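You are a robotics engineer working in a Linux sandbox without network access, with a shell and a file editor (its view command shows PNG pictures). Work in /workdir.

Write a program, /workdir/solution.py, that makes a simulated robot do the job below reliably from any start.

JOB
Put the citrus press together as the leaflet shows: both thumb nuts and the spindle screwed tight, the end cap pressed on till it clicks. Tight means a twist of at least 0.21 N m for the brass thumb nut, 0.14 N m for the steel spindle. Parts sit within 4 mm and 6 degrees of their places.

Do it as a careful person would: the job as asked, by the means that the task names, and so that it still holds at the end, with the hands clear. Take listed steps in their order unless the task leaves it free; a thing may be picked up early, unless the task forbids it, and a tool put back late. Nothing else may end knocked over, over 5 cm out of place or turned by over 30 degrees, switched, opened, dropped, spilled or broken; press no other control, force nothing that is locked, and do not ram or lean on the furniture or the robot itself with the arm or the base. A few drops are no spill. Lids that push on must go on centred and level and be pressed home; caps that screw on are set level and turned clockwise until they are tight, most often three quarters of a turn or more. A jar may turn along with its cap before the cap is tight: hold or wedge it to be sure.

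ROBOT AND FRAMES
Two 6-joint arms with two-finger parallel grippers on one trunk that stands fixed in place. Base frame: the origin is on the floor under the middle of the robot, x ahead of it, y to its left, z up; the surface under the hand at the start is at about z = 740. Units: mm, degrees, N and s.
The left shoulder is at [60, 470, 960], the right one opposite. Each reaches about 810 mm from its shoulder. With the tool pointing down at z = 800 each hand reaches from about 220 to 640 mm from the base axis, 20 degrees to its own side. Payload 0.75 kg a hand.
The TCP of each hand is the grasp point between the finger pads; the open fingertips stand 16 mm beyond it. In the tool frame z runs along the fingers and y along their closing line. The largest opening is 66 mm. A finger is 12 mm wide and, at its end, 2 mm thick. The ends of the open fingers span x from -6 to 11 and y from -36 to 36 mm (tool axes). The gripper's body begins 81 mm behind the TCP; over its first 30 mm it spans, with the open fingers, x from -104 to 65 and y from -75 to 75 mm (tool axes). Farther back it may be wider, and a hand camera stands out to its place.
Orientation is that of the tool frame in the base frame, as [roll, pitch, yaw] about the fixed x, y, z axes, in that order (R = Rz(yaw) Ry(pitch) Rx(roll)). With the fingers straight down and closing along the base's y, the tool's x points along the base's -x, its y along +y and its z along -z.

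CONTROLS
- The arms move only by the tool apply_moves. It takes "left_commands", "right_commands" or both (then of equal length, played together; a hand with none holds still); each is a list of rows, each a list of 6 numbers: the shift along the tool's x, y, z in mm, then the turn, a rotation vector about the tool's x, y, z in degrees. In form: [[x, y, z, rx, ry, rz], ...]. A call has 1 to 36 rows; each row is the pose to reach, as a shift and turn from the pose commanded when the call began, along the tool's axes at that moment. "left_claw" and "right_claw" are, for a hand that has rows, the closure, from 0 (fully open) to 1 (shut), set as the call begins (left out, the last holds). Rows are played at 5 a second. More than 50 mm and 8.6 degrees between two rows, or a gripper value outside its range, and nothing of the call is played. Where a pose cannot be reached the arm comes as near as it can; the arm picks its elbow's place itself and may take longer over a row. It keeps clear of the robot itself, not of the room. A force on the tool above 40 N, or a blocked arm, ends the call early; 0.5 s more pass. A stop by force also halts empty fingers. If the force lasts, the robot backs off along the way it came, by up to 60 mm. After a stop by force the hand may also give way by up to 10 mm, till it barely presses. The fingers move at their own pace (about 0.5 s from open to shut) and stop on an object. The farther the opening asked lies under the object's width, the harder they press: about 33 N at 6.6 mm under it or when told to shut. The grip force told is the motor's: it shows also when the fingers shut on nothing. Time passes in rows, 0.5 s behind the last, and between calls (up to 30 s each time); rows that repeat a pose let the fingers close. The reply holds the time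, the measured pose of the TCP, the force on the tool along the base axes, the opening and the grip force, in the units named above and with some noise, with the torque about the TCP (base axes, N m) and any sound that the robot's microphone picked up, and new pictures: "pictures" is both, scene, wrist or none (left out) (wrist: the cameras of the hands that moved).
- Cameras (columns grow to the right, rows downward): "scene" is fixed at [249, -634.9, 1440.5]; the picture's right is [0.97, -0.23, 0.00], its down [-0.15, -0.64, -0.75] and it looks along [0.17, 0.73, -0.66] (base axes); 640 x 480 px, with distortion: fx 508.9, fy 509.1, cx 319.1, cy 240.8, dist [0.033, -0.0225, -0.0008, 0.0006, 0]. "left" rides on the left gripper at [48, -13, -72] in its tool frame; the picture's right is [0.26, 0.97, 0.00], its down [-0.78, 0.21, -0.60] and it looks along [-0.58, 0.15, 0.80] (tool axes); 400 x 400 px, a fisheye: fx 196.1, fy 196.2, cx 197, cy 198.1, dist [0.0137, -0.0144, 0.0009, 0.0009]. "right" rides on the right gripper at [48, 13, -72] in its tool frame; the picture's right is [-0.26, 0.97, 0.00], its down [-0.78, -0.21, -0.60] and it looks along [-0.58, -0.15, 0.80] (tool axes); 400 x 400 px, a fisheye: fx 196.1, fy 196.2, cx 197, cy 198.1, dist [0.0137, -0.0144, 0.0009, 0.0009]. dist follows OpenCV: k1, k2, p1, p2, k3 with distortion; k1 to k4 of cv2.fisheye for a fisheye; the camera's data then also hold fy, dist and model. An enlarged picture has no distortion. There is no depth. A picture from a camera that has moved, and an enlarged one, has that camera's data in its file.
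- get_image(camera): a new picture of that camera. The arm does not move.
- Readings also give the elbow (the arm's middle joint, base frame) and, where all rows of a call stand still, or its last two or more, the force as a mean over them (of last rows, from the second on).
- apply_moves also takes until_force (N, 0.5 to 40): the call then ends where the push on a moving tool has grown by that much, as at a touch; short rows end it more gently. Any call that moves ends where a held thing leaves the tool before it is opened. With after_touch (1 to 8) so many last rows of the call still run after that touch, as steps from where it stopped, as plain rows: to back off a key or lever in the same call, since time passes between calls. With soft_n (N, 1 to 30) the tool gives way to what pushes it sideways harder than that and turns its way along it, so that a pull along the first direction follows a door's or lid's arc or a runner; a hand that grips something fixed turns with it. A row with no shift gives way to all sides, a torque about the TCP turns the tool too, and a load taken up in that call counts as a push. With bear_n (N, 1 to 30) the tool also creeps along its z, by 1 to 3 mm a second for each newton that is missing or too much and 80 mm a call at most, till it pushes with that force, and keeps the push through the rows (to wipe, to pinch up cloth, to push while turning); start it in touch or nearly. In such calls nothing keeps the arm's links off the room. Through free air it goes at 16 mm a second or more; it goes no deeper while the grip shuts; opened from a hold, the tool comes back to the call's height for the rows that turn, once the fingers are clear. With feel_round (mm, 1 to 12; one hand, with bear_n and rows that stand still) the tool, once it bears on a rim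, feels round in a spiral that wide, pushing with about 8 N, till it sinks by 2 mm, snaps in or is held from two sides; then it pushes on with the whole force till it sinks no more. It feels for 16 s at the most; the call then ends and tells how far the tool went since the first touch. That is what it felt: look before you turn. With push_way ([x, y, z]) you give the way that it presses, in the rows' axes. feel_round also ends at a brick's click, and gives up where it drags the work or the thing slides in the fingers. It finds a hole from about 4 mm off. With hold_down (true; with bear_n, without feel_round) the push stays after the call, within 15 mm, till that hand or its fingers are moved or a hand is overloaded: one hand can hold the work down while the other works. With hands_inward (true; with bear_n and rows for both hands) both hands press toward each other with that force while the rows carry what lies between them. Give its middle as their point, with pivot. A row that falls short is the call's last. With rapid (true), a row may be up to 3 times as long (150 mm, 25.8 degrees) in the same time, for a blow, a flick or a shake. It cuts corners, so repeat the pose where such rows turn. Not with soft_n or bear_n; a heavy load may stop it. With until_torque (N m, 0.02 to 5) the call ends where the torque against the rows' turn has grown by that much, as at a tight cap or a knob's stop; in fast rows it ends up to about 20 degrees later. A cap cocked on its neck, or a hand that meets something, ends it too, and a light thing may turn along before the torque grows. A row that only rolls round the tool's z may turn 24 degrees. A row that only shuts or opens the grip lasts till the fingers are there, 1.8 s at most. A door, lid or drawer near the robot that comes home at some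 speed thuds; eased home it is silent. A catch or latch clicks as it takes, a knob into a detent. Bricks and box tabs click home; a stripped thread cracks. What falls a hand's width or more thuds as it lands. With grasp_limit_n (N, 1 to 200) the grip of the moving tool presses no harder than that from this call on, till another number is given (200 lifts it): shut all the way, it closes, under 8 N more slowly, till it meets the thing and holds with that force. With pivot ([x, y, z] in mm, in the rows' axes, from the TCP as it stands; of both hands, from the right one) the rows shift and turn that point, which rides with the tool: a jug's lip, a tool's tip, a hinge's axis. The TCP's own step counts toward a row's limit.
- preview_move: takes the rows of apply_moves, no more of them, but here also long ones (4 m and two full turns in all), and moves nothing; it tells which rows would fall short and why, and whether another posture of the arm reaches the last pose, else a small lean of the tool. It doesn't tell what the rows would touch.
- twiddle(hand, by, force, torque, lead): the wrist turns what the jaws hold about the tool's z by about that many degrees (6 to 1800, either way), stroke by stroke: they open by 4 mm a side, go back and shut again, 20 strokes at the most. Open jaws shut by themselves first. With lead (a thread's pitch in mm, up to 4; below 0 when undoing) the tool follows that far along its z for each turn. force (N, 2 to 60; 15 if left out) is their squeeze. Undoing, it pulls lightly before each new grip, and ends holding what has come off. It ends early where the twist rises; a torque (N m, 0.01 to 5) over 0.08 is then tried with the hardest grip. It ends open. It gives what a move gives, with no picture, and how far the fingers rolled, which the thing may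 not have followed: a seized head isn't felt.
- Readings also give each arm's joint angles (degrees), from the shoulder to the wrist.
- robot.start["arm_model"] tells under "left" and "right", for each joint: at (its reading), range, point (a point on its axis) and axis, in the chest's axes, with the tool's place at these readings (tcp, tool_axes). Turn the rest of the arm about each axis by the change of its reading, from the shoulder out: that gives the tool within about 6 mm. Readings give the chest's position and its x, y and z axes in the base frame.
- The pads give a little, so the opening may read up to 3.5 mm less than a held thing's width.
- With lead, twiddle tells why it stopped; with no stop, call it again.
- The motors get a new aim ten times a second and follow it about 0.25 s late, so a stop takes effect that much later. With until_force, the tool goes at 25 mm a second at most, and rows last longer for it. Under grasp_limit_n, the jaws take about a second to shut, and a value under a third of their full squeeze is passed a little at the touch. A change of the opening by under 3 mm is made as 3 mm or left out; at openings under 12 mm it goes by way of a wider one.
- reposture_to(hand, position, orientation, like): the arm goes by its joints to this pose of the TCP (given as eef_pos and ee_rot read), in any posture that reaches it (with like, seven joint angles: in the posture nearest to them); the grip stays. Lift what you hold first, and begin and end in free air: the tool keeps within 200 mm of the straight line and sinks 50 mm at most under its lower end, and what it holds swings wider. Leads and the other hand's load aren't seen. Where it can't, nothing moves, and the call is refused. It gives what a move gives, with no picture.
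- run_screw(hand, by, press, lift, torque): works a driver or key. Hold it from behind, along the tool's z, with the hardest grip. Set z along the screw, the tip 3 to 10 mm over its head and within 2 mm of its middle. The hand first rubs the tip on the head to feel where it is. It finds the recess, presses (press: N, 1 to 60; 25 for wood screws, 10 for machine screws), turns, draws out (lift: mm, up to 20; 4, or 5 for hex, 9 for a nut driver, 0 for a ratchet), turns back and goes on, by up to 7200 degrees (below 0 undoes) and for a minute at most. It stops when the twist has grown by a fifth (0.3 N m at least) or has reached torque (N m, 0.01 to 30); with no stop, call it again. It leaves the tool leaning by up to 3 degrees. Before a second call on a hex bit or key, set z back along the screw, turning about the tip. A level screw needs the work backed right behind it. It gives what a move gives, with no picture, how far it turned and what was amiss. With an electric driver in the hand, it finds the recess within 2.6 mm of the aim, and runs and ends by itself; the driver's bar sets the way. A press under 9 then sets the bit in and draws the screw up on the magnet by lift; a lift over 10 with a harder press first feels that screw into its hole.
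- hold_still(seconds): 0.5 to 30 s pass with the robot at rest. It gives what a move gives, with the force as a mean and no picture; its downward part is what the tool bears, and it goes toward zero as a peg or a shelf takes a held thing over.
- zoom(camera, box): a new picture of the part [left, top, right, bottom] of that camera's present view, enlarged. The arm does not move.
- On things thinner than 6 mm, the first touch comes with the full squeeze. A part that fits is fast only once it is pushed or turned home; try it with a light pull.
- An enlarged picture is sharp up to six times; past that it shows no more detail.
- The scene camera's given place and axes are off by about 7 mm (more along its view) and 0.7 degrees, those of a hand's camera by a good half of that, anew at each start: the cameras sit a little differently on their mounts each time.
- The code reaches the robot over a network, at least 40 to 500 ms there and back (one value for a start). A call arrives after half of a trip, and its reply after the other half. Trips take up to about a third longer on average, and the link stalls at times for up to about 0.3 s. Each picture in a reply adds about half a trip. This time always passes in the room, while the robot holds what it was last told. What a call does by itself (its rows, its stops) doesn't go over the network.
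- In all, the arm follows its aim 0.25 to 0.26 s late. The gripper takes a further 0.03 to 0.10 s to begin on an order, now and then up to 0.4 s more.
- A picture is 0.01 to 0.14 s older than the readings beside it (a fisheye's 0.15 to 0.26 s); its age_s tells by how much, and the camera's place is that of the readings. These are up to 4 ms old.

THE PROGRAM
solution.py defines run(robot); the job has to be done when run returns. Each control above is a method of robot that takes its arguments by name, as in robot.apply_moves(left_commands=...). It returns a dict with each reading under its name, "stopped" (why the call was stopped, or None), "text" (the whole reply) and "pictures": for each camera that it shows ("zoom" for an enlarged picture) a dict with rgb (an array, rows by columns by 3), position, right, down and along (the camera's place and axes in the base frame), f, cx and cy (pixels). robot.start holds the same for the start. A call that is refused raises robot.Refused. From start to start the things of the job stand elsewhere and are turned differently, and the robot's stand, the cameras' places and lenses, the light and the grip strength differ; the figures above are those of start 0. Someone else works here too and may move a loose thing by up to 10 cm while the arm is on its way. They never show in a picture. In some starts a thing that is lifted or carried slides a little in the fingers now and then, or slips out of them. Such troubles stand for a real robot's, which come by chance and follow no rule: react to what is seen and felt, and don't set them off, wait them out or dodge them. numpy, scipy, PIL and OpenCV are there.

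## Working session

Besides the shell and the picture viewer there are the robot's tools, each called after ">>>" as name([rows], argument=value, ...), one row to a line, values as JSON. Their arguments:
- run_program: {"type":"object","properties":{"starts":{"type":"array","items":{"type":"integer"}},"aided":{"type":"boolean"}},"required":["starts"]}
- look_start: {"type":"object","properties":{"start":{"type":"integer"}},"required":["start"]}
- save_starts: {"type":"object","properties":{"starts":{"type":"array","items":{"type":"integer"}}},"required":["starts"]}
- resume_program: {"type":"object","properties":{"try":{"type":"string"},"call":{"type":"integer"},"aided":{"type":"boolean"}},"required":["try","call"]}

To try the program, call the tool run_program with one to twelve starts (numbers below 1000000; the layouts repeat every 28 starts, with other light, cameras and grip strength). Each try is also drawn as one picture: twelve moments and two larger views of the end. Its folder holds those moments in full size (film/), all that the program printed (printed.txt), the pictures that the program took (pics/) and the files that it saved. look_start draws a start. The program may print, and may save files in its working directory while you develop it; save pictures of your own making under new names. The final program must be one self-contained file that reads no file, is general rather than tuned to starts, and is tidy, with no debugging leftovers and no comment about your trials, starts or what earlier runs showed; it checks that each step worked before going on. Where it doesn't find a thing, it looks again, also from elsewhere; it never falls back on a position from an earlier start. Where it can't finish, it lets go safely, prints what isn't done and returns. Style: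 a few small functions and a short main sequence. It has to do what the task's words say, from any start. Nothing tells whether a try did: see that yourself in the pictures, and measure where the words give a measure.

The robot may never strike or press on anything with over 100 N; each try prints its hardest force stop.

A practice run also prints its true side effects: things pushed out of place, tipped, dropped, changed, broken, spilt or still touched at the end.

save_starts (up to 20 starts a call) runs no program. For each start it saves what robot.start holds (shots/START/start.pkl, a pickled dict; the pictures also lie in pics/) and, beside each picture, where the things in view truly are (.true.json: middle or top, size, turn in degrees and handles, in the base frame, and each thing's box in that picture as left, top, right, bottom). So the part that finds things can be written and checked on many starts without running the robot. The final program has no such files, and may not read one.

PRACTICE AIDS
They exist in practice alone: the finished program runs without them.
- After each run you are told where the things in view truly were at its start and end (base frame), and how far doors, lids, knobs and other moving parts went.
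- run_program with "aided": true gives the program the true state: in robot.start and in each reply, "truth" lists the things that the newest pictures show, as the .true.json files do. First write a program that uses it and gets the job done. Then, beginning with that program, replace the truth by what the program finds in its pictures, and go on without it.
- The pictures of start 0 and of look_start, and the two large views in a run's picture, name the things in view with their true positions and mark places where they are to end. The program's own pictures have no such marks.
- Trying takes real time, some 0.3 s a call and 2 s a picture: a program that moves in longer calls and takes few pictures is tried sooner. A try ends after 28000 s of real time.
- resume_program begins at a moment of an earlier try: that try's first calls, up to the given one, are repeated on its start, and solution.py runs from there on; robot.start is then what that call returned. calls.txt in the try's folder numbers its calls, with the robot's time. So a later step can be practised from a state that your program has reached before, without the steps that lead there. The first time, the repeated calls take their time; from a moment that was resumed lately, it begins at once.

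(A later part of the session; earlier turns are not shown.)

```bash
cd /workdir; ls; wc -l src/*.py; cat src/n_tow.py
```

```text
dev
dl.sh
mk.sh
mont.py
pics
runs
shots
sm.py
solution.py
src
start0
tab.py
v
   128 src/a_geometry.py
   136 src/b_shapes.py
    94 src/c_parts.py
   102 src/d_robot.py
   132 src/e_belief.py
   235 src/f_pictures.py
   175 src/g_arm.py
   145 src/h_search.py
    71 src/i_world.py
    96 src/j_ways.py
   151 src/k_survey.py
   175 src/l_grasps.py
   140 src/m_skills.py
   158 src/n_tow.py
   139 src/o_fitting.py
   107 src/p_screwing.py
    90 src/q_main.py
  2274 total
# ---------------------------------------------------------------- bringing the base within reach
# The nuts and the spindle are turned with the left hand upright over them. Where the base stands
# too far off for that, the hand pulls it nearer by one column, and it trails behind.

STATION = np.array([380.0, 90.0])
STRIDE, FARTHEST = 10, 45  # in mm, and in strides
STRIDES = 10  # in one pull; in longer ones the column creeps out of the fingers
STRAY = 20  # how far from its planned end the base may come to stand


def within_reach(T, spare=0):
    far = norm(carry(T, grid((-COLUMN, 0, COLUMN), [0], [0]))[:, :2] - shoulder(1)[:2], axis=1)
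    return (far + spare < [535, 510, 535]).all()


def trailed(T, x, way):
    """The base's pose after a short pull on the column at x."""
    turn = np.degrees(x * way @ T[:3, 1] / (COLUMN ** 2 + 76 ** 2))
    return shift(*way) @ T @ shift(x) @ about("z", turn) @ shift(-x)


def reachable(world, thing, T, base_pose):
    """Whether a hand gets at a thing at T, with the base at that pose or gone, and no loose thing about."""
    there = visits(world, thing, T, {**dict.fromkeys(world.loose()), world.base: base_pose})
    return any(there(arm, hold) for arm in world.arms for hold in HOLDS[thing.kind])


class Pull:
    """A straight pull on one column that brings the base within reach."""

    def __init__(self, world, x, way):
        self.world, self.x, self.way, self.trail = world, x, way, [world.base.pose]
        while not within_reach(self.trail[-1], 12) and len(self.trail) < FARTHEST:
            self.trail.append(trailed(self.trail[-1], x, STRIDE * way))
        self.outlines = [Hull(carry(T, BASE.outlines[0])[:, :2]) for T in self.trail]
        self.arm, self.hand, self.hold, self.visit, self.stray = None, [], None, None, 0

    def nearest(self, thing, T, strides=FARTHEST):
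        """How near the base comes to a thing at T, less what is allowed for its straying."""
        points = carry(T, thing.kind.skin[::3])[:, :2]
        gaps = [outline.beyond(points).min() for outline in self.outlines[:strides + 2]]
        return min(gap - min(10 + k, 22, gaps[0] - 3 + k / 2) for k, gap in enumerate(gaps))

    def cost(self):
        hit = [thing.kind for thing in self.world.things if thing.kind is not BASE and self.nearest(thing, thing.pose) < 0]
        overhang = self.world.tabletop.beyond(self.outlines[-1].corners).max()
        if RACK in hit or overhang > 15 or not within_reach(self.trail[-1]):
            return np.inf
        return sum(3 if kind.symmetry else 1 for kind in hit) + len(self.trail) / 20 + norm(self.trail[-1][:2, 3] - STATION) / 120

    def find_grasp(self, arm):
        """Chooses how this hand takes the column, were the loose things out of the way."""
        base, gone, self.arm = self.world.base, dict.fromkeys(self.world.loose()), arm
        frames = [base.pose @ shift(self.x) @ about("z", turn) for turn in range(0, 360, 15)]
        frames = [frame for frame in frames if angle(frame[:3, 0], -self.way) < (50 if arm.side > 0 else 120)]
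        options = [(visit.cost + hold.cost, hold, visit) for hold in HOLDS[BASE]
                   if (visit := best_visit(Room(arm, gone), frames, hold, TIP - 15))]
        for strides, (_, self.hold, self.visit) in itertools.product((FARTHEST, STRIDES), sorted(options, key=first)):
            T, trail = self.visit.frame @ self.hold.pose, self.trail[1:strides + 1]
            down = straight(arm.side, self.visit.above, T)
            along = down and straight(arm.side, down[-1], shift(*self.way * STRIDE * (len(trail) - 0.1)) @ T, STRIDE)
            if along and all(Room(arm, {**gone, base: T}).gaps(q, self.hold.opening).min() > 0 for q, T in zip(along, trail)):
                self.hand = down[-6:] + along
                return True
        return False

    def blocked_by(self, thing, T, strides=FARTHEST):
        room = Room(self.arm, {**dict.fromkeys(self.world.things), thing: T})
        return self.nearest(thing, T, strides) < 0 or any(
            room.gaps(q, self.hold.opening).min() < 3 for q in self.hand[:strides + 7])

    def cuts_off(self, thing, T):
        """Whether no hand may get at a thing at T, once the base is near the end of its way."""
        ends = [shift(*off) @ self.trail[-1] for off in np.unique(self.stray * BALL[[0, 1, 3, 4]], axis=0)]
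        return not all(reachable(self.world, thing, T, end) for end in ends)

    def set_aside(self, thing, strides=FARTHEST):
        """A move that takes a thing out of the way of so many strides, if there is one."""
        free = (T for T in spots(self.world, thing, self.outlines[:strides + 2:3])
                if norm((T - thing.pose)[:2, 3]) > 20 and not self.blocked_by(thing, T, strides) and not self.cuts_off(thing, T))
        return move_aside(self.world, thing, free)

    def clearing(self):
        """The move that has to come before the pull, if any; and whether things are left that block
        its first strides, or that it cuts off."""
        things = sorted(self.world.loose(), key=lambda thing: (not thing.kind.symmetry, -thing.middle[2]))
        blockers = [thing for thing in things if self.blocked_by(thing, thing.pose)]
        urgent = [thing for thing in blockers if self.blocked_by(thing, thing.pose, STRIDES)]
        rescues = [self.set_aside(thing) for thing in things if thing not in blockers
                   and self.cuts_off(thing, thing.pose) and reachable(self.world, thing, thing.pose, None)]
        moves = itertools.chain(map(self.set_aside, blockers), (self.set_aside(thing, STRIDES) for thing in urgent), rescues)
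        move = next(filter(None, moves), None)
        return move, urgent and not move, not all(rescues)


def choose_pull(world):
    """The best pull whose way can be cleared; if possible one that cuts nothing off."""
    home = heading(shoulder(1) - world.base.middle)
    pulls = [Pull(world, x, about("z", home + turn)[:3, 0]) for x in (-COLUMN, COLUMN) for turn in range(-40, 66, 7)]
    pulls, makeshift = sorted((pull for pull in pulls if pull.cost() < np.inf), key=Pull.cost), None
    for arm, stray, pull in itertools.product(world.arms, (STRAY, 0), pulls):
        if pull.find_grasp(arm):
            pull.stray = stray
            _, blocked, cuts_off = pull.clearing()
            if not blocked and not cuts_off:
                return pull
            makeshift = makeshift or not blocked and copy.copy(pull)
    if not makeshift:
        raise Trouble("the base cannot be pulled within reach")
    return makeshift


def make_way(pull):
    """Sets aside what has to go before a pull. Tells whether it can begin."""
    for _ in range(12):
        move, blocked, _ = pull.clearing()
        if not move:
            return not blocked
        set_down(move)
    return False


def strain(arm, T):
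    """Commands the tool to T from the command that stands, whatever holds it back."""
    goal = arm.commands_for(min(postures(arm.side, T), key=lambda q: norm(q - arm.joints))).mean(0)
    arm.play(sweep(arm.side, [arm.command, (arm.command + goal) / 2, goal]))


def tow(pull):
    """Pulls the base some way, and looks where it has got to."""
    world, arm = pull.world, pull.arm
    base, T, strides = world.base, world.base.pose, min(len(pull.trail) - 1, STRIDES)
    approach(arm, base, pull.hold, pull.visit._replace(frame=T @ inv(pull.trail[0]) @ pull.visit.frame))
    shut(arm, base, pull.hold)
    start, lead, out = arm.pose, 5 * pull.way, arm.way_out
    with contextlib.suppress(Trouble):  # an arm that is held back too far ends this pull early
        for far in STRIDE * np.minimum(np.arange(1.5, strides + 4, 1.5), strides + 0.5):
            before, aim = arm.pose, shift(*pull.way * far) @ start
            strain(arm, shift(*lead) @ aim)
            lead = np.clip(lead + (aim - arm.pose)[:3, 3] * [0.7, 0.7, 0], -70, 70)
            T = trailed(T, pull.x, (arm.pose - before)[:3, 3] * [0.88, 0.88, 0])
    arm.way_out = shift(*(arm.pose - start)[:2, 3]) @ out
    world.settle(base, T, 6, 8)
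    strain(arm, arm.pose)
    let_go(arm)
    stand_by(arm)
    find_base(world)


def bring_base_near(world):
    for _ in range(10):
        if within_reach(world.base.pose):
            return
        if make_way(pull := choose_pull(world)):
            tow(pull)
    raise Trouble("the base did not come within reach")
```

```bash
cd /workdir; cat dev/dry.py; cat mk.sh; diff /tmp/src_041/n_tow.py src/n_tow.py | head -5; diff -rq /tmp/src_041 src; diff -rq /tmp/src_039 src
```

```text
import sys,os
os.environ['OMP_NUM_THREADS']=os.environ['OPENBLAS_NUM_THREADS']='1'
exec(open('/workdir/dev/lib.py').read().replace('/workdir/src/',os.environ.get('SRC','/workdir/src')+'/'))
cv2.setNumThreads(1)
LOG=[]
def set_down(m):
    w=m.arm.world;LOG.append(m.thing.kind.name.split()[-1][:5]+':'+m.arm.name[0]);w.settle(m.thing,shift(*RNG.normal(0,1.2,2))@m.place.frame)
def tow(p):
    w=p.world;k=min(len(p.trail)-1,STRIDES);T=p.trail[k]
    w.settle(w.base,shift(*(p.way*RNG.normal(5,4))[:2])@shift(*RNG.normal(0,4,2))@T@about('z',RNG.normal(0,3)));LOG.append('TOW%s%s'%(p.arm.name[0],getattr(p,'stray','')))
def step(w,place):
    for _ in range(8):
        things=[t for t in w.loose() if t.kind is place.kind]
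        if not things: LOG.append('(no %s)'%place.kind.name);return
        m,final=next_move(w,things,frame_at(w,place,place.seat+place.slide))
        if final:
            m.thing.parent,m.thing.local=w.base,shift(place.x,0,place.seat);return
        set_down(m)
    raise Trouble('8 moves '+place.kind.name)
def keep(w,f,*a):
    for lee in (0,1,2,3):
        w.leeway=lee
        try: return f(w,*a)
        except Trouble as e: LOG.append('[%s]'%str(e)[4:24])
    raise Trouble
if os.environ.get('V'):
    _cl=Pull.clearing
    def cl(p):
        t=time.time();r=_cl(p);w=p.world
        print('  clearing',p.arm.name[0],p.x,round(heading(p.way)),len(p.trail),p.stray,'end',p.trail[-1][:2,3].round(),'->',r[0] and r[0].thing.kind.name,'blocked',bool(r[1]),'cuts',r[2],
          [x.kind.name for x in w.loose() if not p.blocked_by(x,x.pose) and p.cuts_off(x,x.pose)] if r[2] else '','%.0f s'%(time.time()-t),LOG[-1:],flush=True);return r
    Pull.clearing=cl
for run in sys.argv[1:]:
    RNG=np.random.default_rng(int(os.environ.get('SEED',0)));LOG.clear();t0=time.time()
    w=restore(None,f'/workdir/runs/{run}/ck_survey.pkl')
    try:
        keep(w,bring_base_near);LOG.append('| %d s |'%(time.time()-t0))
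        for _,place,*r in STEPS: keep(w,step,place)
        LOG.append('OK')
    except Trouble: LOG.append('FAILED')
    print(run,' '.join(LOG),'%d s'%(time.time()-t0),flush=True)
#!/bin/bash
# mk.sh [dev files]: builds solution.py
cd /workdir
if [ $# = 0 ]; then cat src/[a-z]_*.py > solution.py; else cat src/[a-z]_*.py dev/show.py dev/dbg.py "$@" > solution.py; fi
python3 -c "exec(open('solution.py').read())" && wc -l solution.py
7a8
> STRAY = 20  # how far from its planned end the base may come to stand
20a22,27
> def reachable(world, thing, T, base_pose):
>     """Whether a hand gets at a thing at T, with the base at that pose or gone, and no loose thing about."""
Files /tmp/src_041/l_grasps.py and src/l_grasps.py differ
Files /tmp/src_041/n_tow.py and src/n_tow.py differ
Files /tmp/src_039/l_grasps.py and src/l_grasps.py differ
Files /tmp/src_039/m_skills.py and src/m_skills.py differ
Files /tmp/src_039/n_tow.py and src/n_tow.py differ
Files /tmp/src_039/o_fitting.py and src/o_fitting.py differ
```

```bash
cd /workdir; cat src/l_grasps.py src/m_skills.py src/q_main.py
```

```text
# ---------------------------------------------------------------- choosing a grasp

# A way to hold a part: its width there, how far down the fingers may reach, the tilts of the tool, how
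# far from the middle, by how much more the tool tilts on its way out of the press, the tool's spins,
# a cost for a poor view or hold of the part, and the fingers' opening if it is not the usual one.
Grip = namedtuple("Grip", "width low tilts off swing spins poor opening", defaults=[(0, 0), 0, (0, 180), 0, None])
GRIPS = {DISH: [Grip(58, 6.5, (0, 25, 35, 45)), Grip(58, 6.5, (45,), swing=30)],
         BEAKER: [Grip(56, 46, (0, 25, 35, 50, 60)), Grip(56, 46, (50,), swing=28)],
         SLEEVE: [Grip(22, 60, (0, 35, 55, 62))],
         BRACKET: [Grip(58, 1.5, (0, 10, 25, 35, 44))],
         CONE: [Grip(58, 21, (0, 25, 35, 45, 60))],
         SIEVE: [Grip(54, 8.5, (0, 25, 35, 45))],
         REAMER: [Grip(36, 9, (0, 25, 35, 45)), Grip(36, 5, (70,), poor=1)],
         SPRING: [Grip(19.6, 36, (35, 55), spins=(0,)), Grip(19.6, 36, (0,), poor=2.2),
                  Grip(19.6, 36, (35, 55), spins=(180,), poor=1)],
         PLATE: [Grip(56, 1.5, (0, 25, 35, 44))],
         BRIDGE: [Grip(30, 2.5, (0, 25, 35, 44))],
         NUT: [Grip(29.4, 6, (0, 25, 38, 48))],
         SPINDLE: [Grip(26, 29, (0, 25, 40, 55, 70, 90, 125, 140)), Grip(15.5, 25.5, (90,), (-12, 0), spins=(90, -90), poor=0.25),
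                   *(Grip(15.5, 25.5, (90,), (-8.5, 10 * side), spins=(90 * side,), poor=2) for side in (1, -1)),
                   Grip(10, 49, (40, 55, 70, 90), poor=2, opening=22), Grip(9.6, 8, (90, 110, 125, 140), poor=2, opening=22)],
         WHEEL: [Grip(54.8, 1.5, (0, 12)), Grip(54.8, 1.5, (25, 35, 45), (1, 0), poor=0.5)],
         CAP: [Grip(20, 2.5, (0, 25, 35, 48)), Grip(20, 6, (37,))],
         BASE: [Grip(9, 46, (66, 72), (22, 0)), Grip(9, 60, (66,), (22, 0))]}
# For parts that have fallen upside down: the width, and how far down the fingers may reach.
UPSIDE_DOWN = {DISH: (58, 2), BEAKER: (50.5, 30), CONE: (58, 1.5), SIEVE: (54, 1.5), NUT: (29.4, 1.5), CAP: (20, 4)}
HOVER = 90

Visit = namedtuple("Visit", "cost frame above")
Move = namedtuple("Move", "cost thing arm hold pick place")


class Hold:
    """The tool's pose on a part that stands at rest."""

    def __init__(self, grip, tilt, spin, rest=np.eye(4)):
        T = leaning((*grip.off, 0), 0, tilt, spin) @ inv(PAD if tilt else shift(z=PAD[2, 3]))
        tips = np.vstack([finger(sign, grip.width).corners[:4] for sign in (1, -1)])
        self.pose = inv(rest) @ shift(z=grip.low - carry(T, tips)[:, 2].min()) @ T
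        self.width, self.opening, self.tilt = grip.width, grip.opening or np.clip(grip.width + 16, 36, OPEN), tilt
        self.swing, self.cost = grip.swing, min(tilt, 60) / 30 + grip.swing / 60 + grip.poor


def holds_on(grips, rest=np.eye(4)):
    return [Hold(grip, tilt, spin, rest) for grip in grips for tilt in grip.tilts for spin in grip.spins if tilt or not spin]


HOLDS = {kind: holds_on(grips) for kind, grips in GRIPS.items()}
for each, (width, low) in UPSIDE_DOWN.items():
    HOLDS[each] += holds_on([Grip(width, low, (0, 25, 40, 48))], each.rests[-1])


def upside_down(thing):
    return thing.kind in UPSIDE_DOWN and thing.pose[2, 2] < -0.8


def turns_of(kind, T):
    """The frames that leave a part at T as it is."""
    level = kind.symmetry or abs(T[2, 2]) > 0.998
    step = kind.symmetry or (5 if abs(T[2, 2]) < 0.2 else 15)
    return [T @ about("z", turn + (0 if level else heading(T[2]))) for turn in range(0, 360, step)]


def best_visit(room, frames, hold, rise):
    """Of the part's frames, the one on which the hand can best come straight down by rise."""
    side, error, leeway, options, best = room.arm.side, room.arm.joints - room.arm.command, room.arm.world.leeway, [], None
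    for frame in frames:
        T = frame @ hold.pose
        for q in postures(side, T) if T[2, 2] < -0.3 else ():
            top = shift(z=rise) @ T @ about("y", hold.swing * np.sign(T[2, 0]) * (rise > HOVER))
            path = ease(q - error) > -leeway and straight(side, q, top, 25)
            worst = min(map(ease, np.array([q] + path) - error)) if path else 0
            if path and worst > 0.3 - leeway:
                cramped = 2 * ramp(worst, 30, 0) ** 2 + 3 * max(-worst, 0)
                options.append((cramped + norm(q[3:]) / 300 + 3 * abs(T[2, 1]), frame, [q] + path))
    for cost, frame, path in sorted(options, key=first):
        if best and cost > best.cost:
            break
        crowding = 0
        for q in path:
            gaps = room.gaps(q, hold.opening)
            lacking = max(-gaps.min(), 0)
            crowding = max(crowding, (ramp(gaps, 14, 0) ** 2).sum() + 3 * lacking + 100 * (lacking > leeway))
            if crowding > 100:
                break
        if crowding < 100 and (best is None or cost + crowding / 2 < best.cost):
            best = Visit(cost + crowding / 2, frame, path[-1])
    return best


def visits(world, thing, T, supposed=()):
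    """For a thing supposed at T: a function that gives an arm's best visit with a hold, or None."""
    room, frames = functools.cache(lambda arm: Room(arm, {**dict(supposed), thing: T})), turns_of(thing.kind, T)
    in_press = clearance(T[:2, 3], BASE, world.base.pose) < 0
    rise = max(TABLE + TIP + 25 - T[2, 3], 35) if in_press else HOVER
    return functools.cache(lambda arm, hold: best_visit(room(arm), frames, hold, rise))


def best_move(world, thing, picks, places):
    moves = [Move(hold.cost + pick.cost + place.cost + 0.7 * world.failed.count((arm, hold)), thing, arm, hold, pick, place)
             for arm in world.arms for hold in HOLDS[thing.kind]
             if (place := places(arm, hold)) and (pick := picks(arm, hold))]
    return min(moves, key=lambda move: move.cost, default=None)


def spots(world, thing, kept_free=(), lean=None):
    """Free poses for a thing on the table, outside the outlines to be kept free; the handiest first.
    At a lean at which it cannot rest, it tips over by itself when it is let go."""
    kind, axes = thing.kind, [np.arange(a, b, CELL) for a, b in WHOLE_TABLE.T]
    cells, places = grid(*axes), grid(np.arange(240, 690, 15.0), np.arange(-450, 460, 15.0))
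    room = np.min([clearance(cells, other.kind, other.pose) - 15 * (other.kind is BASE)
                   for other in world.things if other is not thing] + [hull.beyond(cells) for hull in kept_free], 0)
    room = np.where(world.tabletop.beyond(cells) < -12, room, 0).reshape(len(axes[0]), -1)
    own_side = thing.parent.side if thing.parent in world.arms else np.sign(thing.middle[1] + 1e-6)
    reaches = [norm(places - shoulder(side)[:2], axis=1) for side in (1, own_side)]
    awkward, options = sum(ramp(far, 480, 780) ** 2 + ramp(far, 330, 200) for far in reaches), []
    lean = (180 if upside_down(thing) else 90 * (kind is SPINDLE)) if lean is None else lean
    rest = next((T for T in kind.rests if abs(angle(T[:3, 2], UP) - lean) < 8), about("y", lean))
    rest = shift(z=-carry(rest, kind.skin)[:, 2].min()) @ rest
    for yaw in np.arange(0, kind.symmetry or 1, 15) if abs(rest[2, 2]) > 0.99 else np.arange(0, 360, 45):
        under = (places[:, None] + carry(about("z", yaw) @ rest, kind.skin[::5])[:, :2] - WHOLE_TABLE[0]) / CELL
        free = room[tuple(np.clip(under.round().astype(int), 0, np.subtract(room.shape, 1)).T)].min(0)
        merit = np.where(free > 12, ramp(free, 0, 60) - awkward, -np.inf)
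        while np.isfinite(merit.max()):
            options.append((merit.max(), shift(*places[merit.argmax()], TABLE) @ about("z", yaw) @ rest))
            merit[norm(places - places[merit.argmax()], axis=1) < 40] = -np.inf
    return [T for _, T in sorted(options, key=first, reverse=True)]


def move_aside(world, thing, free):
    """A move that takes a thing to one of the first of these spots, if there is one."""
    here = visits(world, thing, thing.pose)
    moves = (best_move(world, thing, here, visits(world, thing, spot)) for spot in itertools.islice(free, 40))
    return next(filter(None, moves), None) if best_move(world, thing, here, here) else None


def relay(world, thing, here, there, lean=None):
    """The best move of a thing to a spot from where a second move takes it there; (cost, move) or None."""
    relays = []
    for spot in spots(world, thing, (), lean)[:40 + 2 * (lean or 0)] if best_move(world, thing, here, here) else ():
        between = visits(world, thing, spot)
        second = len(relays) < 3 and best_move(world, thing, between, there)
        if move := second and best_move(world, thing, here, between):
            relays.append((move.cost + second.cost, move))
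    return min(relays, key=first, default=None)


def turn_over(world, thing):
    """A move that lays an upside-down thing on its side, from where it can be stood up; or takes it to more room."""
    upright = visits(world, thing, spots(world, thing, (), 0)[0])
    found = relay(world, thing, visits(world, thing, thing.pose), upright, 90)
    return found[1] if found else move_aside(world, thing, spots(world, thing))


def next_move(world, things, goal):
    """The move that takes one of the things to goal; else one to a spot from where it can get there;
    else one that makes room. Tells whether it is the first of these."""
    ends = [(thing, visits(world, thing, thing.pose), visits(world, thing, goal)) for thing in things]
    if direct := [move for end in ends if (move := best_move(world, *end))]:
        return min(direct, key=first), True
    if relays := [found for end in ends if (found := relay(world, *end))]:
        return min(relays, key=first)[1], False
    if move := upside_down(things[0]) and turn_over(world, things[0]):
        return move, False
    thing, here, _ = ends[0]
    crowded = goal if best_move(world, thing, here, here) else thing.pose
    near = sorted(set(world.loose()) - {thing}, key=lambda other: norm(other.middle - crowded[:3, 3]))
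    for k, other in enumerate(near[:5], 1):
        freed = visits(world, thing, crowded, dict.fromkeys(near[:k]))
        free = (T for T in spots(world, other) if norm((T - crowded)[:2, 3]) > 60 + norm(other.middle - crowded[:3, 3]))
        if move := best_move(world, thing, freed, freed) and move_aside(world, other, free):
            return move, False
    raise Trouble(f"the {thing.kind.name} cannot be got to its place")


# ---------------------------------------------------------------- taking and putting down

def raised(T, by):
    return shift(z=by) @ T


def steer(arm, T, within=1.0, step=20):
    """Brings the tool to T, with a few corrections if need be; the more it takes, the less exact it may be."""
    for slack in (0, 0, 0.3, 0.6, 1, 1.5, 2, 3):
        miss = norm(twist(arm.pose, T).reshape(2, 3), axis=1).max()
        if miss < within + slack:
            return
        arm.go(T, step=step)
    raise Trouble(f"the {arm.name} hand stays {miss:.0f} mm off its aim")


def sees(arm, thing):
    """Looks for a thing, and if need be again, allowing for it having moved a little.
    Tells whether it was found; None if too little of it shows to tell."""
    for tries in (2, 16):
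        if found := arm.world.examine(arm, thing.middle, thing.kind.bounds.radius + 8 + tries, tries).get(thing):
            break
        arm.world.mistrust(thing)
    return found


def confirm(arm, thing, may_be_hidden=False):
    """Makes sure of a thing. A loose one may turn out to stand higher, on another part."""
    found = sees(arm, thing)
    if found is False and thing in arm.world.loose():
        arm.world.belief.loosen(thing, about_point(spread((0, 0, 6), 0), inv(thing.pose) @ shift(*thing.middle)))
        found = sees(arm, thing)
    if not (found or may_be_hidden and found is None):
        raise Trouble(f"the {thing.kind.name} is not where it was")


def shut(arm, thing, hold):
    arm.hold = hold
    arm.play([arm.command] * 4, grasp_limit_n=200, **{arm.name + "_claw": 1})
    if not -5 < arm.gap - hold.width < 2:
        raise Trouble(f"the fingers shut to {arm.gap} mm on the {thing.kind.name}")


def grasp(arm, thing, hold, aim):
    """Shuts the fingers on a thing, which centres it between them. Aim is the tool's intended pose on it."""
    off = twist(thing.pose @ aim, arm.pose) * [1, 0, 1, 0, 1, 0]
    shut(arm, thing, hold)
    arm.held, thing.parent, thing.local = thing, arm, inv(moved(aim, off))
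    arm.world.belief.define(thing, about_point(spread((1, 0.3, 1), (1, 4, 1)), aim @ PAD))


def approach(arm, thing, hold, visit):
    """Brings the open fingers down round a thing. Gives the tool's intended pose on it."""
    aim = inv(thing.pose) @ visit.frame @ hold.pose
    travel(arm, visit.above)
    arm.open(hold.opening)
    confirm(arm, thing, may_be_hidden=True)
    clear = carry(thing.pose, thing.kind.skin)[:, 2].max() + 26 - (thing.pose @ aim)[2, 3]
    clear = min(clear, arm.pose[2, 3] - (thing.pose @ aim)[2, 3])
    arm.way_out = raised(thing.pose @ aim, arm.pose[2, 3] - (thing.pose @ aim)[2, 3])
    arm.go(raised(thing.pose @ aim, clear))
    confirm(arm, thing)
    steer(arm, raised(thing.pose @ aim, clear), 2)
    steer(arm, thing.pose @ aim, 1.2, step=8)
    return aim


def lift_out(arm, first_rise=15):
    """Takes the hand straight up a little, then back the way that it came down."""
    arm.go(raised(arm.pose, first_rise), step=6)
    if arm.way_out is not None and arm.way_out[2, 3] > arm.pose[2, 3] + 5:
        arm.go(arm.way_out)


def pick(move):
    arm, thing = move.arm, move.thing
    arm.world.heard, arm.world.trying = "", (arm, move.hold)
    grasp(arm, thing, move.hold, approach(arm, thing, move.hold, move.pick))
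    lift_out(arm)
    confirm(arm, thing)


def tool_for(arm, goal):
    """The tool pose that puts the held thing at goal, turned about its axis as it is now."""
    turn, symmetry = heading((inv(goal) @ arm.held.pose)[:2, 0]), arm.held.kind.symmetry
    return goal @ about("z", round(turn / symmetry) * symmetry if symmetry else turn) @ inv(arm.held.local)


def offset(thing, goal):
    """How far the thing's underside is from goal: sideways at the worst end, in height, and its tilt."""
    T, reach = inv(goal) @ thing.pose, COLUMN * bool(thing.kind.symmetry)
    ends = carry(T, [(x * np.sign(T[0, 0]), 0, 0) for x in (-reach, reach)]) - [(-reach, 0, 0), (reach, 0, 0)]
    return norm(ends[:, :2], axis=1).max(), ends[:, 2].max(), angle(T[:3, 2], UP)


def watch(arm):
    """Looks with both cameras at the underside of the held thing, and at what lies round it."""
    world, thing = arm.world, arm.held
    ends, radius = ((-COLUMN, COLUMN), 32) if thing.kind.symmetry else ((0,), max(thing.kind.radius + 10, 30))
    for each in (arm, arm.other):
        found = [world.examine(each, carry(thing.pose, (x, 0, 5)), radius).get(thing) for x in ends]
        if False in found and True not in found and not sees(each, thing) and each is arm:
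            raise Trouble(f"the {thing.kind.name} is not in the fingers as it was")


def align(arm, goal, within):
    for _ in range(4):
        sideways, height, tilt = offset(arm.held, goal)
        if sideways < within and abs(height) < 2.5 and tilt < 1.5:
            return
        arm.go(tool_for(arm, goal), step=12)


def let_go(arm):
    """Opens the fingers and takes them out."""
    arm.held = None
    arm.open(arm.hold.opening)
    lift_out(arm, 25)


def put_down(arm, visit):
    """Carries the held thing to a spot on the table."""
    thing, spot = arm.held, visit.frame
    travel(arm, visit.above)
    sees(arm, thing)
    arm.go(tool_for(arm, raised(spot, 12)))
    sees(arm, thing)
    steer(arm, tool_for(arm, raised(spot, 6)), 2, step=8)
    arm.go(tool_for(arm, raised(spot, -3)), step=3, touching=True)
    arm.world.settle(thing, spot, 3, 3)
    let_go(arm)
    confirm(arm, thing)
    stand_by(arm)


def set_down(move):
    pick(move)
    put_down(move.arm, move.place)


# ---------------------------------------------------------------- the job

STEPS = [(put_in, Place(DISH, 0, 15, (20,))),
         (put_in, Place(BEAKER, 0, 18, (29,))),
         (put_in, Place(SLEEVE, -COLUMN, 20, DOWN_A_COLUMN)),
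         (put_in, Place(SLEEVE, COLUMN, 20, DOWN_A_COLUMN)),
         (put_in, Place(BRACKET, 0, 105, DOWN_A_COLUMN, 50)),
         (put_in, Place(CONE, 0, 93.5, (108,))),
         (put_in, Place(SIEVE, 0, 115.5, (122.5,))),
         (put_in, Place(REAMER, 0, 124.7, (131.5,))),
         (put_in, Place(SPRING, -COLUMN, 113, DOWN_A_COLUMN)),
         (put_in, Place(SPRING, COLUMN, 113, DOWN_A_COLUMN)),
         (put_in, Place(PLATE, 0, 168, DOWN_A_COLUMN)),
         (put_in, Place(BRIDGE, 0, 206.8, (TIP,))),
         (screw_on, Place(NUT, -COLUMN, 229.2, (TIP + 1,)), Thread(1.25, 221.2, 0.21)),
         (screw_on, Place(NUT, COLUMN, 229.2, (TIP + 1,)), Thread(1.25, 221.2, 0.21)),
         (screw_on, Place(SPINDLE, 0, 203, (221,)), Thread(1.5, 193.8, 0.14)),
         (put_in, Place(WHEEL, 0, 237.2, (260.7,))),
         (press_on, Place(CAP, 0, 250.2, (260.7,)))]

TRIES = 9


def unthread(arm):
    """Lifts the held part straight off the columns if it is on them; one that jams is to stay there."""
    world, thing = arm.world, arm.held
    if thing.kind.bounds.beyond(carry(inv(thing.pose) @ world.base.pose, np.vstack(COLUMN_SKINS))).min() < 0:
        try:
            arm.go(raised(arm.pose, TABLE + TIP + 15 - carry(thing.pose, thing.kind.skin)[:, 2].min()), step=5, until_force=20)
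        except Trouble:
            world.belief.attach(thing, world.table, spread(2, 3))
            arm.held = None


def get_clear(arm):
    """After trouble: takes the hand out of where it is, and puts down what it still holds."""
    if arm.held and arm.gap < arm.hold.width / 2:
        arm.world.lose(arm.held)
        arm.held = None
    elif arm.held:
        unthread(arm)
    world, thing = arm.world, arm.held
    if not thing and arm.hold:
        arm.open(arm.hold.opening)
    if arm.way_out is None or norm(twist(arm.pose, arm.way_out)) > 10:
        with contextlib.suppress(Trouble):
            lift_out(arm)
    if thing:
        sees(arm, thing)
        arm.hold = copy.copy(arm.hold)
        arm.hold.pose = inv(thing.local)
        options = (visits(world, thing, spot)(arm, arm.hold) for some in (slice(40), slice(40, 300))
                   for lean in (0, 90, 20, 40, 180) for spot in spots(world, thing, (), lean)[some])
        if (visit := next(filter(None, options), None)) is None:
            raise Trouble(f"there is no place to put the {thing.kind.name} down")
        put_down(arm, visit)
    stand_by(arm)


def persist(world, task, *arguments):
    """Does a task; after trouble it clears the hands, looks round and tries again."""
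    for attempt in range(TRIES):
        world.leeway = np.clip(attempt - 1, 0, 3)
        try:
            if attempt:
                for arm in world.arms:
                    get_clear(arm)
                find_base(world)
                look_round(world)
            return task(world, *arguments)
        except Trouble as trouble:
            print("Trouble:", trouble)
            world.failed += [world.trying] * (3 if isinstance(trouble, FellShort) else 1)
    raise Trouble("too many tries")


def run(robot):
    world, left = World(robot), list(STEPS)
    try:
        survey(world)
        persist(world, bring_base_near)
        while left:
            persist(world, *left[0])
            del left[0]
        print("The press is put together.")
    except Trouble as trouble:
        for arm in world.arms:
            with contextlib.suppress(Trouble):
                get_clear(arm)
        print(f"Given up ({trouble}). Not done:", ", ".join(place.kind.name for _, place, *_ in left))
```

```bash
cd /workdir; cat src/i_world.py src/j_ways.py; diff /tmp/src_041/n_tow.py src/n_tow.py
```

```text
# ---------------------------------------------------------------- looking

BALL = np.vstack([np.eye(3), -np.eye(3), unit(grid(*[[-1.0, 1.0]] * 3))])


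class World:
    """The robot, the things on the table, and what is known of both."""

    def __init__(self, robot):
        self.robot, self.belief, self.things, self.base, self.rounds = robot, Belief(), [], None, 0
        self.table, self.tabletop = Node(shift(z=TABLE)), None
        self.heard, self.trying, self.failed = "", None, []
        self.leeway = 0  # by how much a grasp may cut into the margins
        self.arms = [Arm(self, name) for name in SIDES]

    def call(self, control, **arguments):
        try:
            reply = getattr(self.robot, control)(**arguments)
        except self.robot.Refused as refusal:
            raise Refusal(f"{control} was refused: {refusal}") from refusal
        for arm in self.arms:
            arm.read(reply)
        self.heard += str(reply.get("heard", ""))
        return reply

    def settle(self, thing, T, mm=2.0, degrees=2.0):
        """Notes that a thing lies at about T."""
        flat = thing.kind.at_rest(T)
        T, noise = (T, spread(mm, 2 * degrees)) if flat is None else (flat, spread((mm, mm, 0.1), (0.05, 0.05, degrees)))
        thing.parent, thing.local = self.table, shift(z=-TABLE) @ T
        self.belief.define(thing, about_point(noise, inv(T) @ shift(*carry(T, thing.kind.bounds.middle))))
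        if thing not in self.things:
            self.things.append(thing)

    def lose(self, thing):
        self.things.remove(thing)
        self.belief.forget(thing)

    def mistrust(self, thing):
        """Allows for a thing having been nudged on the table, or having slid in the fingers."""
        if thing.parent is self.table:
            self.settle(thing, thing.pose, 4, 5)
        elif thing.parent in self.arms:
            thing.parent.let_slide(400)
        else:
            self.belief.loosen(thing, spread(2, 3))

    def loose(self):
        return [thing for thing in self.things if thing.parent is self.table and thing.kind not in (BASE, RACK)]

    def refine(self, view, thing, least=0.45, tries=2):
        """Corrects the belief by the thing's edges in this view. Tells whether they were found;
        None if too little of it shows to tell."""
        if view is None:
            return None
        expected, slopes = relative(view.camera, thing)
        others = [other for other in self.things if other is not thing]
        seen = fit(view, thing.kind, expected, 2 * self.belief.doubt(slopes) + spread(0.3, 0.3), others, tries)
        if seen is None or seen.found < least * thing.kind.crispness or seen.surprise > 5:
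            return False if seen and seen.count > 70 else None
        self.belief.measure(view.camera, thing, seen.pose, seen.weight, seen.pull)
        return True

    def examine(self, arm, centre, radius, tries=2):
        """Looks at a spot and refines all that shows there: {thing: whether it was found}."""
        view = arm.zoom(centre + radius * BALL)
        near = [thing for thing in self.things
                if thing.kind.bounds.beyond(carry(inv(thing.pose), centre)) < 1.3 * radius]
        return {thing: self.refine(view, thing, tries=tries) for thing in near}


# ---------------------------------------------------------------- ways through the room

MARGINS = [1, 1, 3, 3, 3, 2, 12, 12, 8, 3]  # for the arm's pieces, and for what it holds
LEAFLET = 680.0  # it stands behind the parts, and no nearer than this
COLUMN_SKINS = [solid.skin(5) for solid in BASE.solids[1:]]
MIDDLE = np.array([520.0, 20.0, 830.0])
POSTS = {"left": (330, 370, 1070), "right": (330, -210, 1070)}
RETREAT = np.array([330.0, 520.0, 1120.0])


class Room:
    """What one arm has to keep clear of just now; or with some things supposed at other poses, or gone."""

    def __init__(self, arm, supposed=()):
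        self.arm, self.held = arm, None if arm.held in dict(supposed) else arm.held
        poses = {**{thing: thing.pose for thing in arm.world.things if thing is not arm.held}, **dict(supposed)}
        things = [(thing.kind, T) for thing, T in poses.items() if T is not None]
        self.clouds = [(carry(T, kind.skin), 0) for kind, T in things]
        self.clouds += [(carry(T, skin), 5) for kind, T in things if kind is BASE for skin in COLUMN_SKINS]
        self.clouds += [(carry(T, hull.skin), 25) for T, hull in arm_pieces(-arm.side, arm.other.joints, OPEN)]
        self.middles = np.array([(cloud.min(0) + cloud.max(0)) / 2 for cloud, _ in self.clouds])
        self.radii = np.array([norm(np.ptp(cloud, axis=0)) / 2 + berth for cloud, berth in self.clouds])
        self.leaflet = max([LEAFLET] + [thing.middle[0] + thing.kind.radius + 10 for thing in arm.world.things])

    def gaps(self, q, opening):
        """What is left, beyond the margins, between each piece of the arm and all that is near it."""
        pieces, held, gaps = arm_pieces(self.arm.side, q, opening), self.held, []
        pieces += [(pieces[0][0] @ held.local, held.kind.bounds)] if held else []
        for (T, hull), margin in zip(pieces, MARGINS):
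            corners, back = carry(T, hull.corners), inv(T)
            heights = corners[:, 2] - TABLE
            found = [heights.min(), self.leaflet - (corners[:, 0] - 0.45 * heights).max(),
                     PLATFORM.beyond(corners).min()]
            apart = norm(self.middles - carry(T, hull.middle), axis=1) - self.radii - hull.radius
            for cloud, berth in itertools.compress(self.clouds, apart < 30):
                found.append(hull.beyond(carry(back, cloud)).min() - berth)
            gaps += [gap - margin for gap in found]
        return np.array(gaps)


def routes(start, end):
    """Ever more roundabout ways between two sets of joint angles."""
    yield [start, end]
    chance = np.random.default_rng(0)
    for lift in (10, 20, 35):
        raised = [q - [0, min(lift, q[1] + 90), 0, 0, 0, 0] for q in (start, end)]
        yield from ([start, *via, end] for via in (raised[:1], raised[1:], raised))
    for _ in range(30):
        via = (start + end) / 2 + chance.uniform(-1, 1, 6) * [35, 25, 25, 50, 40, 50] - [0, 20, 0, 0, 0, 0]
        yield [start, np.clip(via, JOINT_RANGE[0] + 15, JOINT_RANGE[1] - 15), end]


def free_way(arm, goal):
    """Joint angles along a way through free air; None if none is found."""
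    room = Room(arm)
    at_ends = min(room.gaps(q, arm.gap).min() for q in (arm.joints, goal))
    for least in (min(20, at_ends - 2), min(5, at_ends - 2)):
        for route in routes(arm.joints, goal):
            path = sweep(arm.side, route)
            if all(room.gaps(q, arm.gap).min() >= least for q in path):
                return path
    return None


def travel(arm, goal, may_ask=True):
    """Takes the arm through free air to these joint angles. The other arm makes way if need be."""
    if abs(goal - arm.joints).max() > 2:
        path, other = free_way(arm, goal), arm.other
        if not path and may_ask and not other.held:
            travel(other, facing(other, RETREAT * [1, other.side, 1], MIDDLE), False)
            path = free_way(arm, goal)
        if not path:
            raise Trouble(f"no free way for the {arm.name} arm")
        arm.way_out = None
        arm.fly(path)
    arm.way_out = arm.pose


def facing(arm, place, target, spins=(0, 180), past=18):
    """The easiest joint angles that turn the camera on the target, with the hand at place and the
    fingers pointing so many degrees past it."""
    poses = [pointing(place, target, spin) @ about("y", past) for spin in spins]
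    return max((q for T in poses for q in postures(arm.side, T)), key=lambda q: min(ease(q), 35) - 0.1 * norm(q[3:]))


def stand_by(arm):
    """Takes the arm to its post, from where it watches the press."""
    base = arm.world.base
    travel(arm, facing(arm, POSTS[arm.name], base.middle + 20 * UP if base else MIDDLE))


def attend(arm, height):
    """Takes the arm to its post, so that no finger hides the press at that height."""
    travel(arm, facing(arm, POSTS[arm.name], carry(arm.world.base.pose, (0, 0, height)), past=2))


7a8
> STRAY = 20  # how far from its planned end the base may come to stand
20a22,27
> def reachable(world, thing, T, base_pose):
>     """Whether a hand gets at a thing at T, with the base at that pose or gone, and no loose thing about."""
>     there = visits(world, thing, T, {**dict.fromkeys(world.loose()), world.base: base_pose})
>     return any(there(arm, hold) for arm in world.arms for hold in HOLDS[thing.kind])
> 
> 
29c36
<         self.arm, self.hand, self.hold, self.visit = None, [], None, None
---
>         self.arm, self.hand, self.hold, self.visit, self.stray = None, [], None, None, 0
66,69c73,75
<         """Whether the base, at the end of its way, keeps both hands from a thing at T."""
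<         world = self.world
<         there = visits(world, thing, T, {**dict.fromkeys(world.loose()), world.base: self.trail[-1]})
<         return not any(there(arm, hold) for arm in world.arms for hold in HOLDS[thing.kind])
---
>         """Whether no hand may get at a thing at T, once the base is near the end of its way."""
>         ends = [shift(*off) @ self.trail[-1] for off in np.unique(self.stray * BALL[[0, 1, 3, 4]], axis=0)]
>         return not all(reachable(self.world, thing, T, end) for end in ends)
83c89,90
<         rescues = [self.set_aside(thing) for thing in things if thing not in blockers and self.cuts_off(thing, thing.pose)]
---
>         rescues = [self.set_aside(thing) for thing in things if thing not in blockers
>                    and self.cuts_off(thing, thing.pose) and reachable(self.world, thing, thing.pose, None)]
90c97
<     """The best pull, and the move that has to come before it, if any."""
---
>     """The best pull whose way can be cleared; if possible one that cuts nothing off."""
93,96c100,104
<     pulls, makeshift = sorted(((pull.cost(), pull) for pull in pulls), key=first), None
<     for arm, (cost, pull) in itertools.product(world.arms, pulls):
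<         if cost < np.inf and pull.find_grasp(arm):
<             move, blocked, cuts_off = pull.clearing()
---
>     pulls, makeshift = sorted((pull for pull in pulls if pull.cost() < np.inf), key=Pull.cost), None
>     for arm, stray, pull in itertools.product(world.arms, (STRAY, 0), pulls):
>         if pull.find_grasp(arm):
>             pull.stray = stray
>             _, blocked, cuts_off = pull.clearing()
98,99c106,107
<                 return pull, move
<             makeshift = makeshift or not blocked and (copy.copy(pull), move)
---
>                 return pull
>             makeshift = makeshift or not blocked and copy.copy(pull)
104a113,122
> def make_way(pull):
>     """Sets aside what has to go before a pull. Tells whether it can begin."""
>     for _ in range(12):
>         move, blocked, _ = pull.clearing()
>         if not move:
>             return not blocked
>         set_down(move)
>     return False
> 
> 
115c133
<     approach(arm, base, pull.hold, pull.visit)
---
>     approach(arm, base, pull.hold, pull.visit._replace(frame=T @ inv(pull.trail[0]) @ pull.visit.frame))
133c151
<     for _ in range(24):
---
>     for _ in range(10):
136,139c154
<         pull, move = choose_pull(world)
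<         if move:
<             set_down(move)
<         else:
---
>         if make_way(pull := choose_pull(world)):
```

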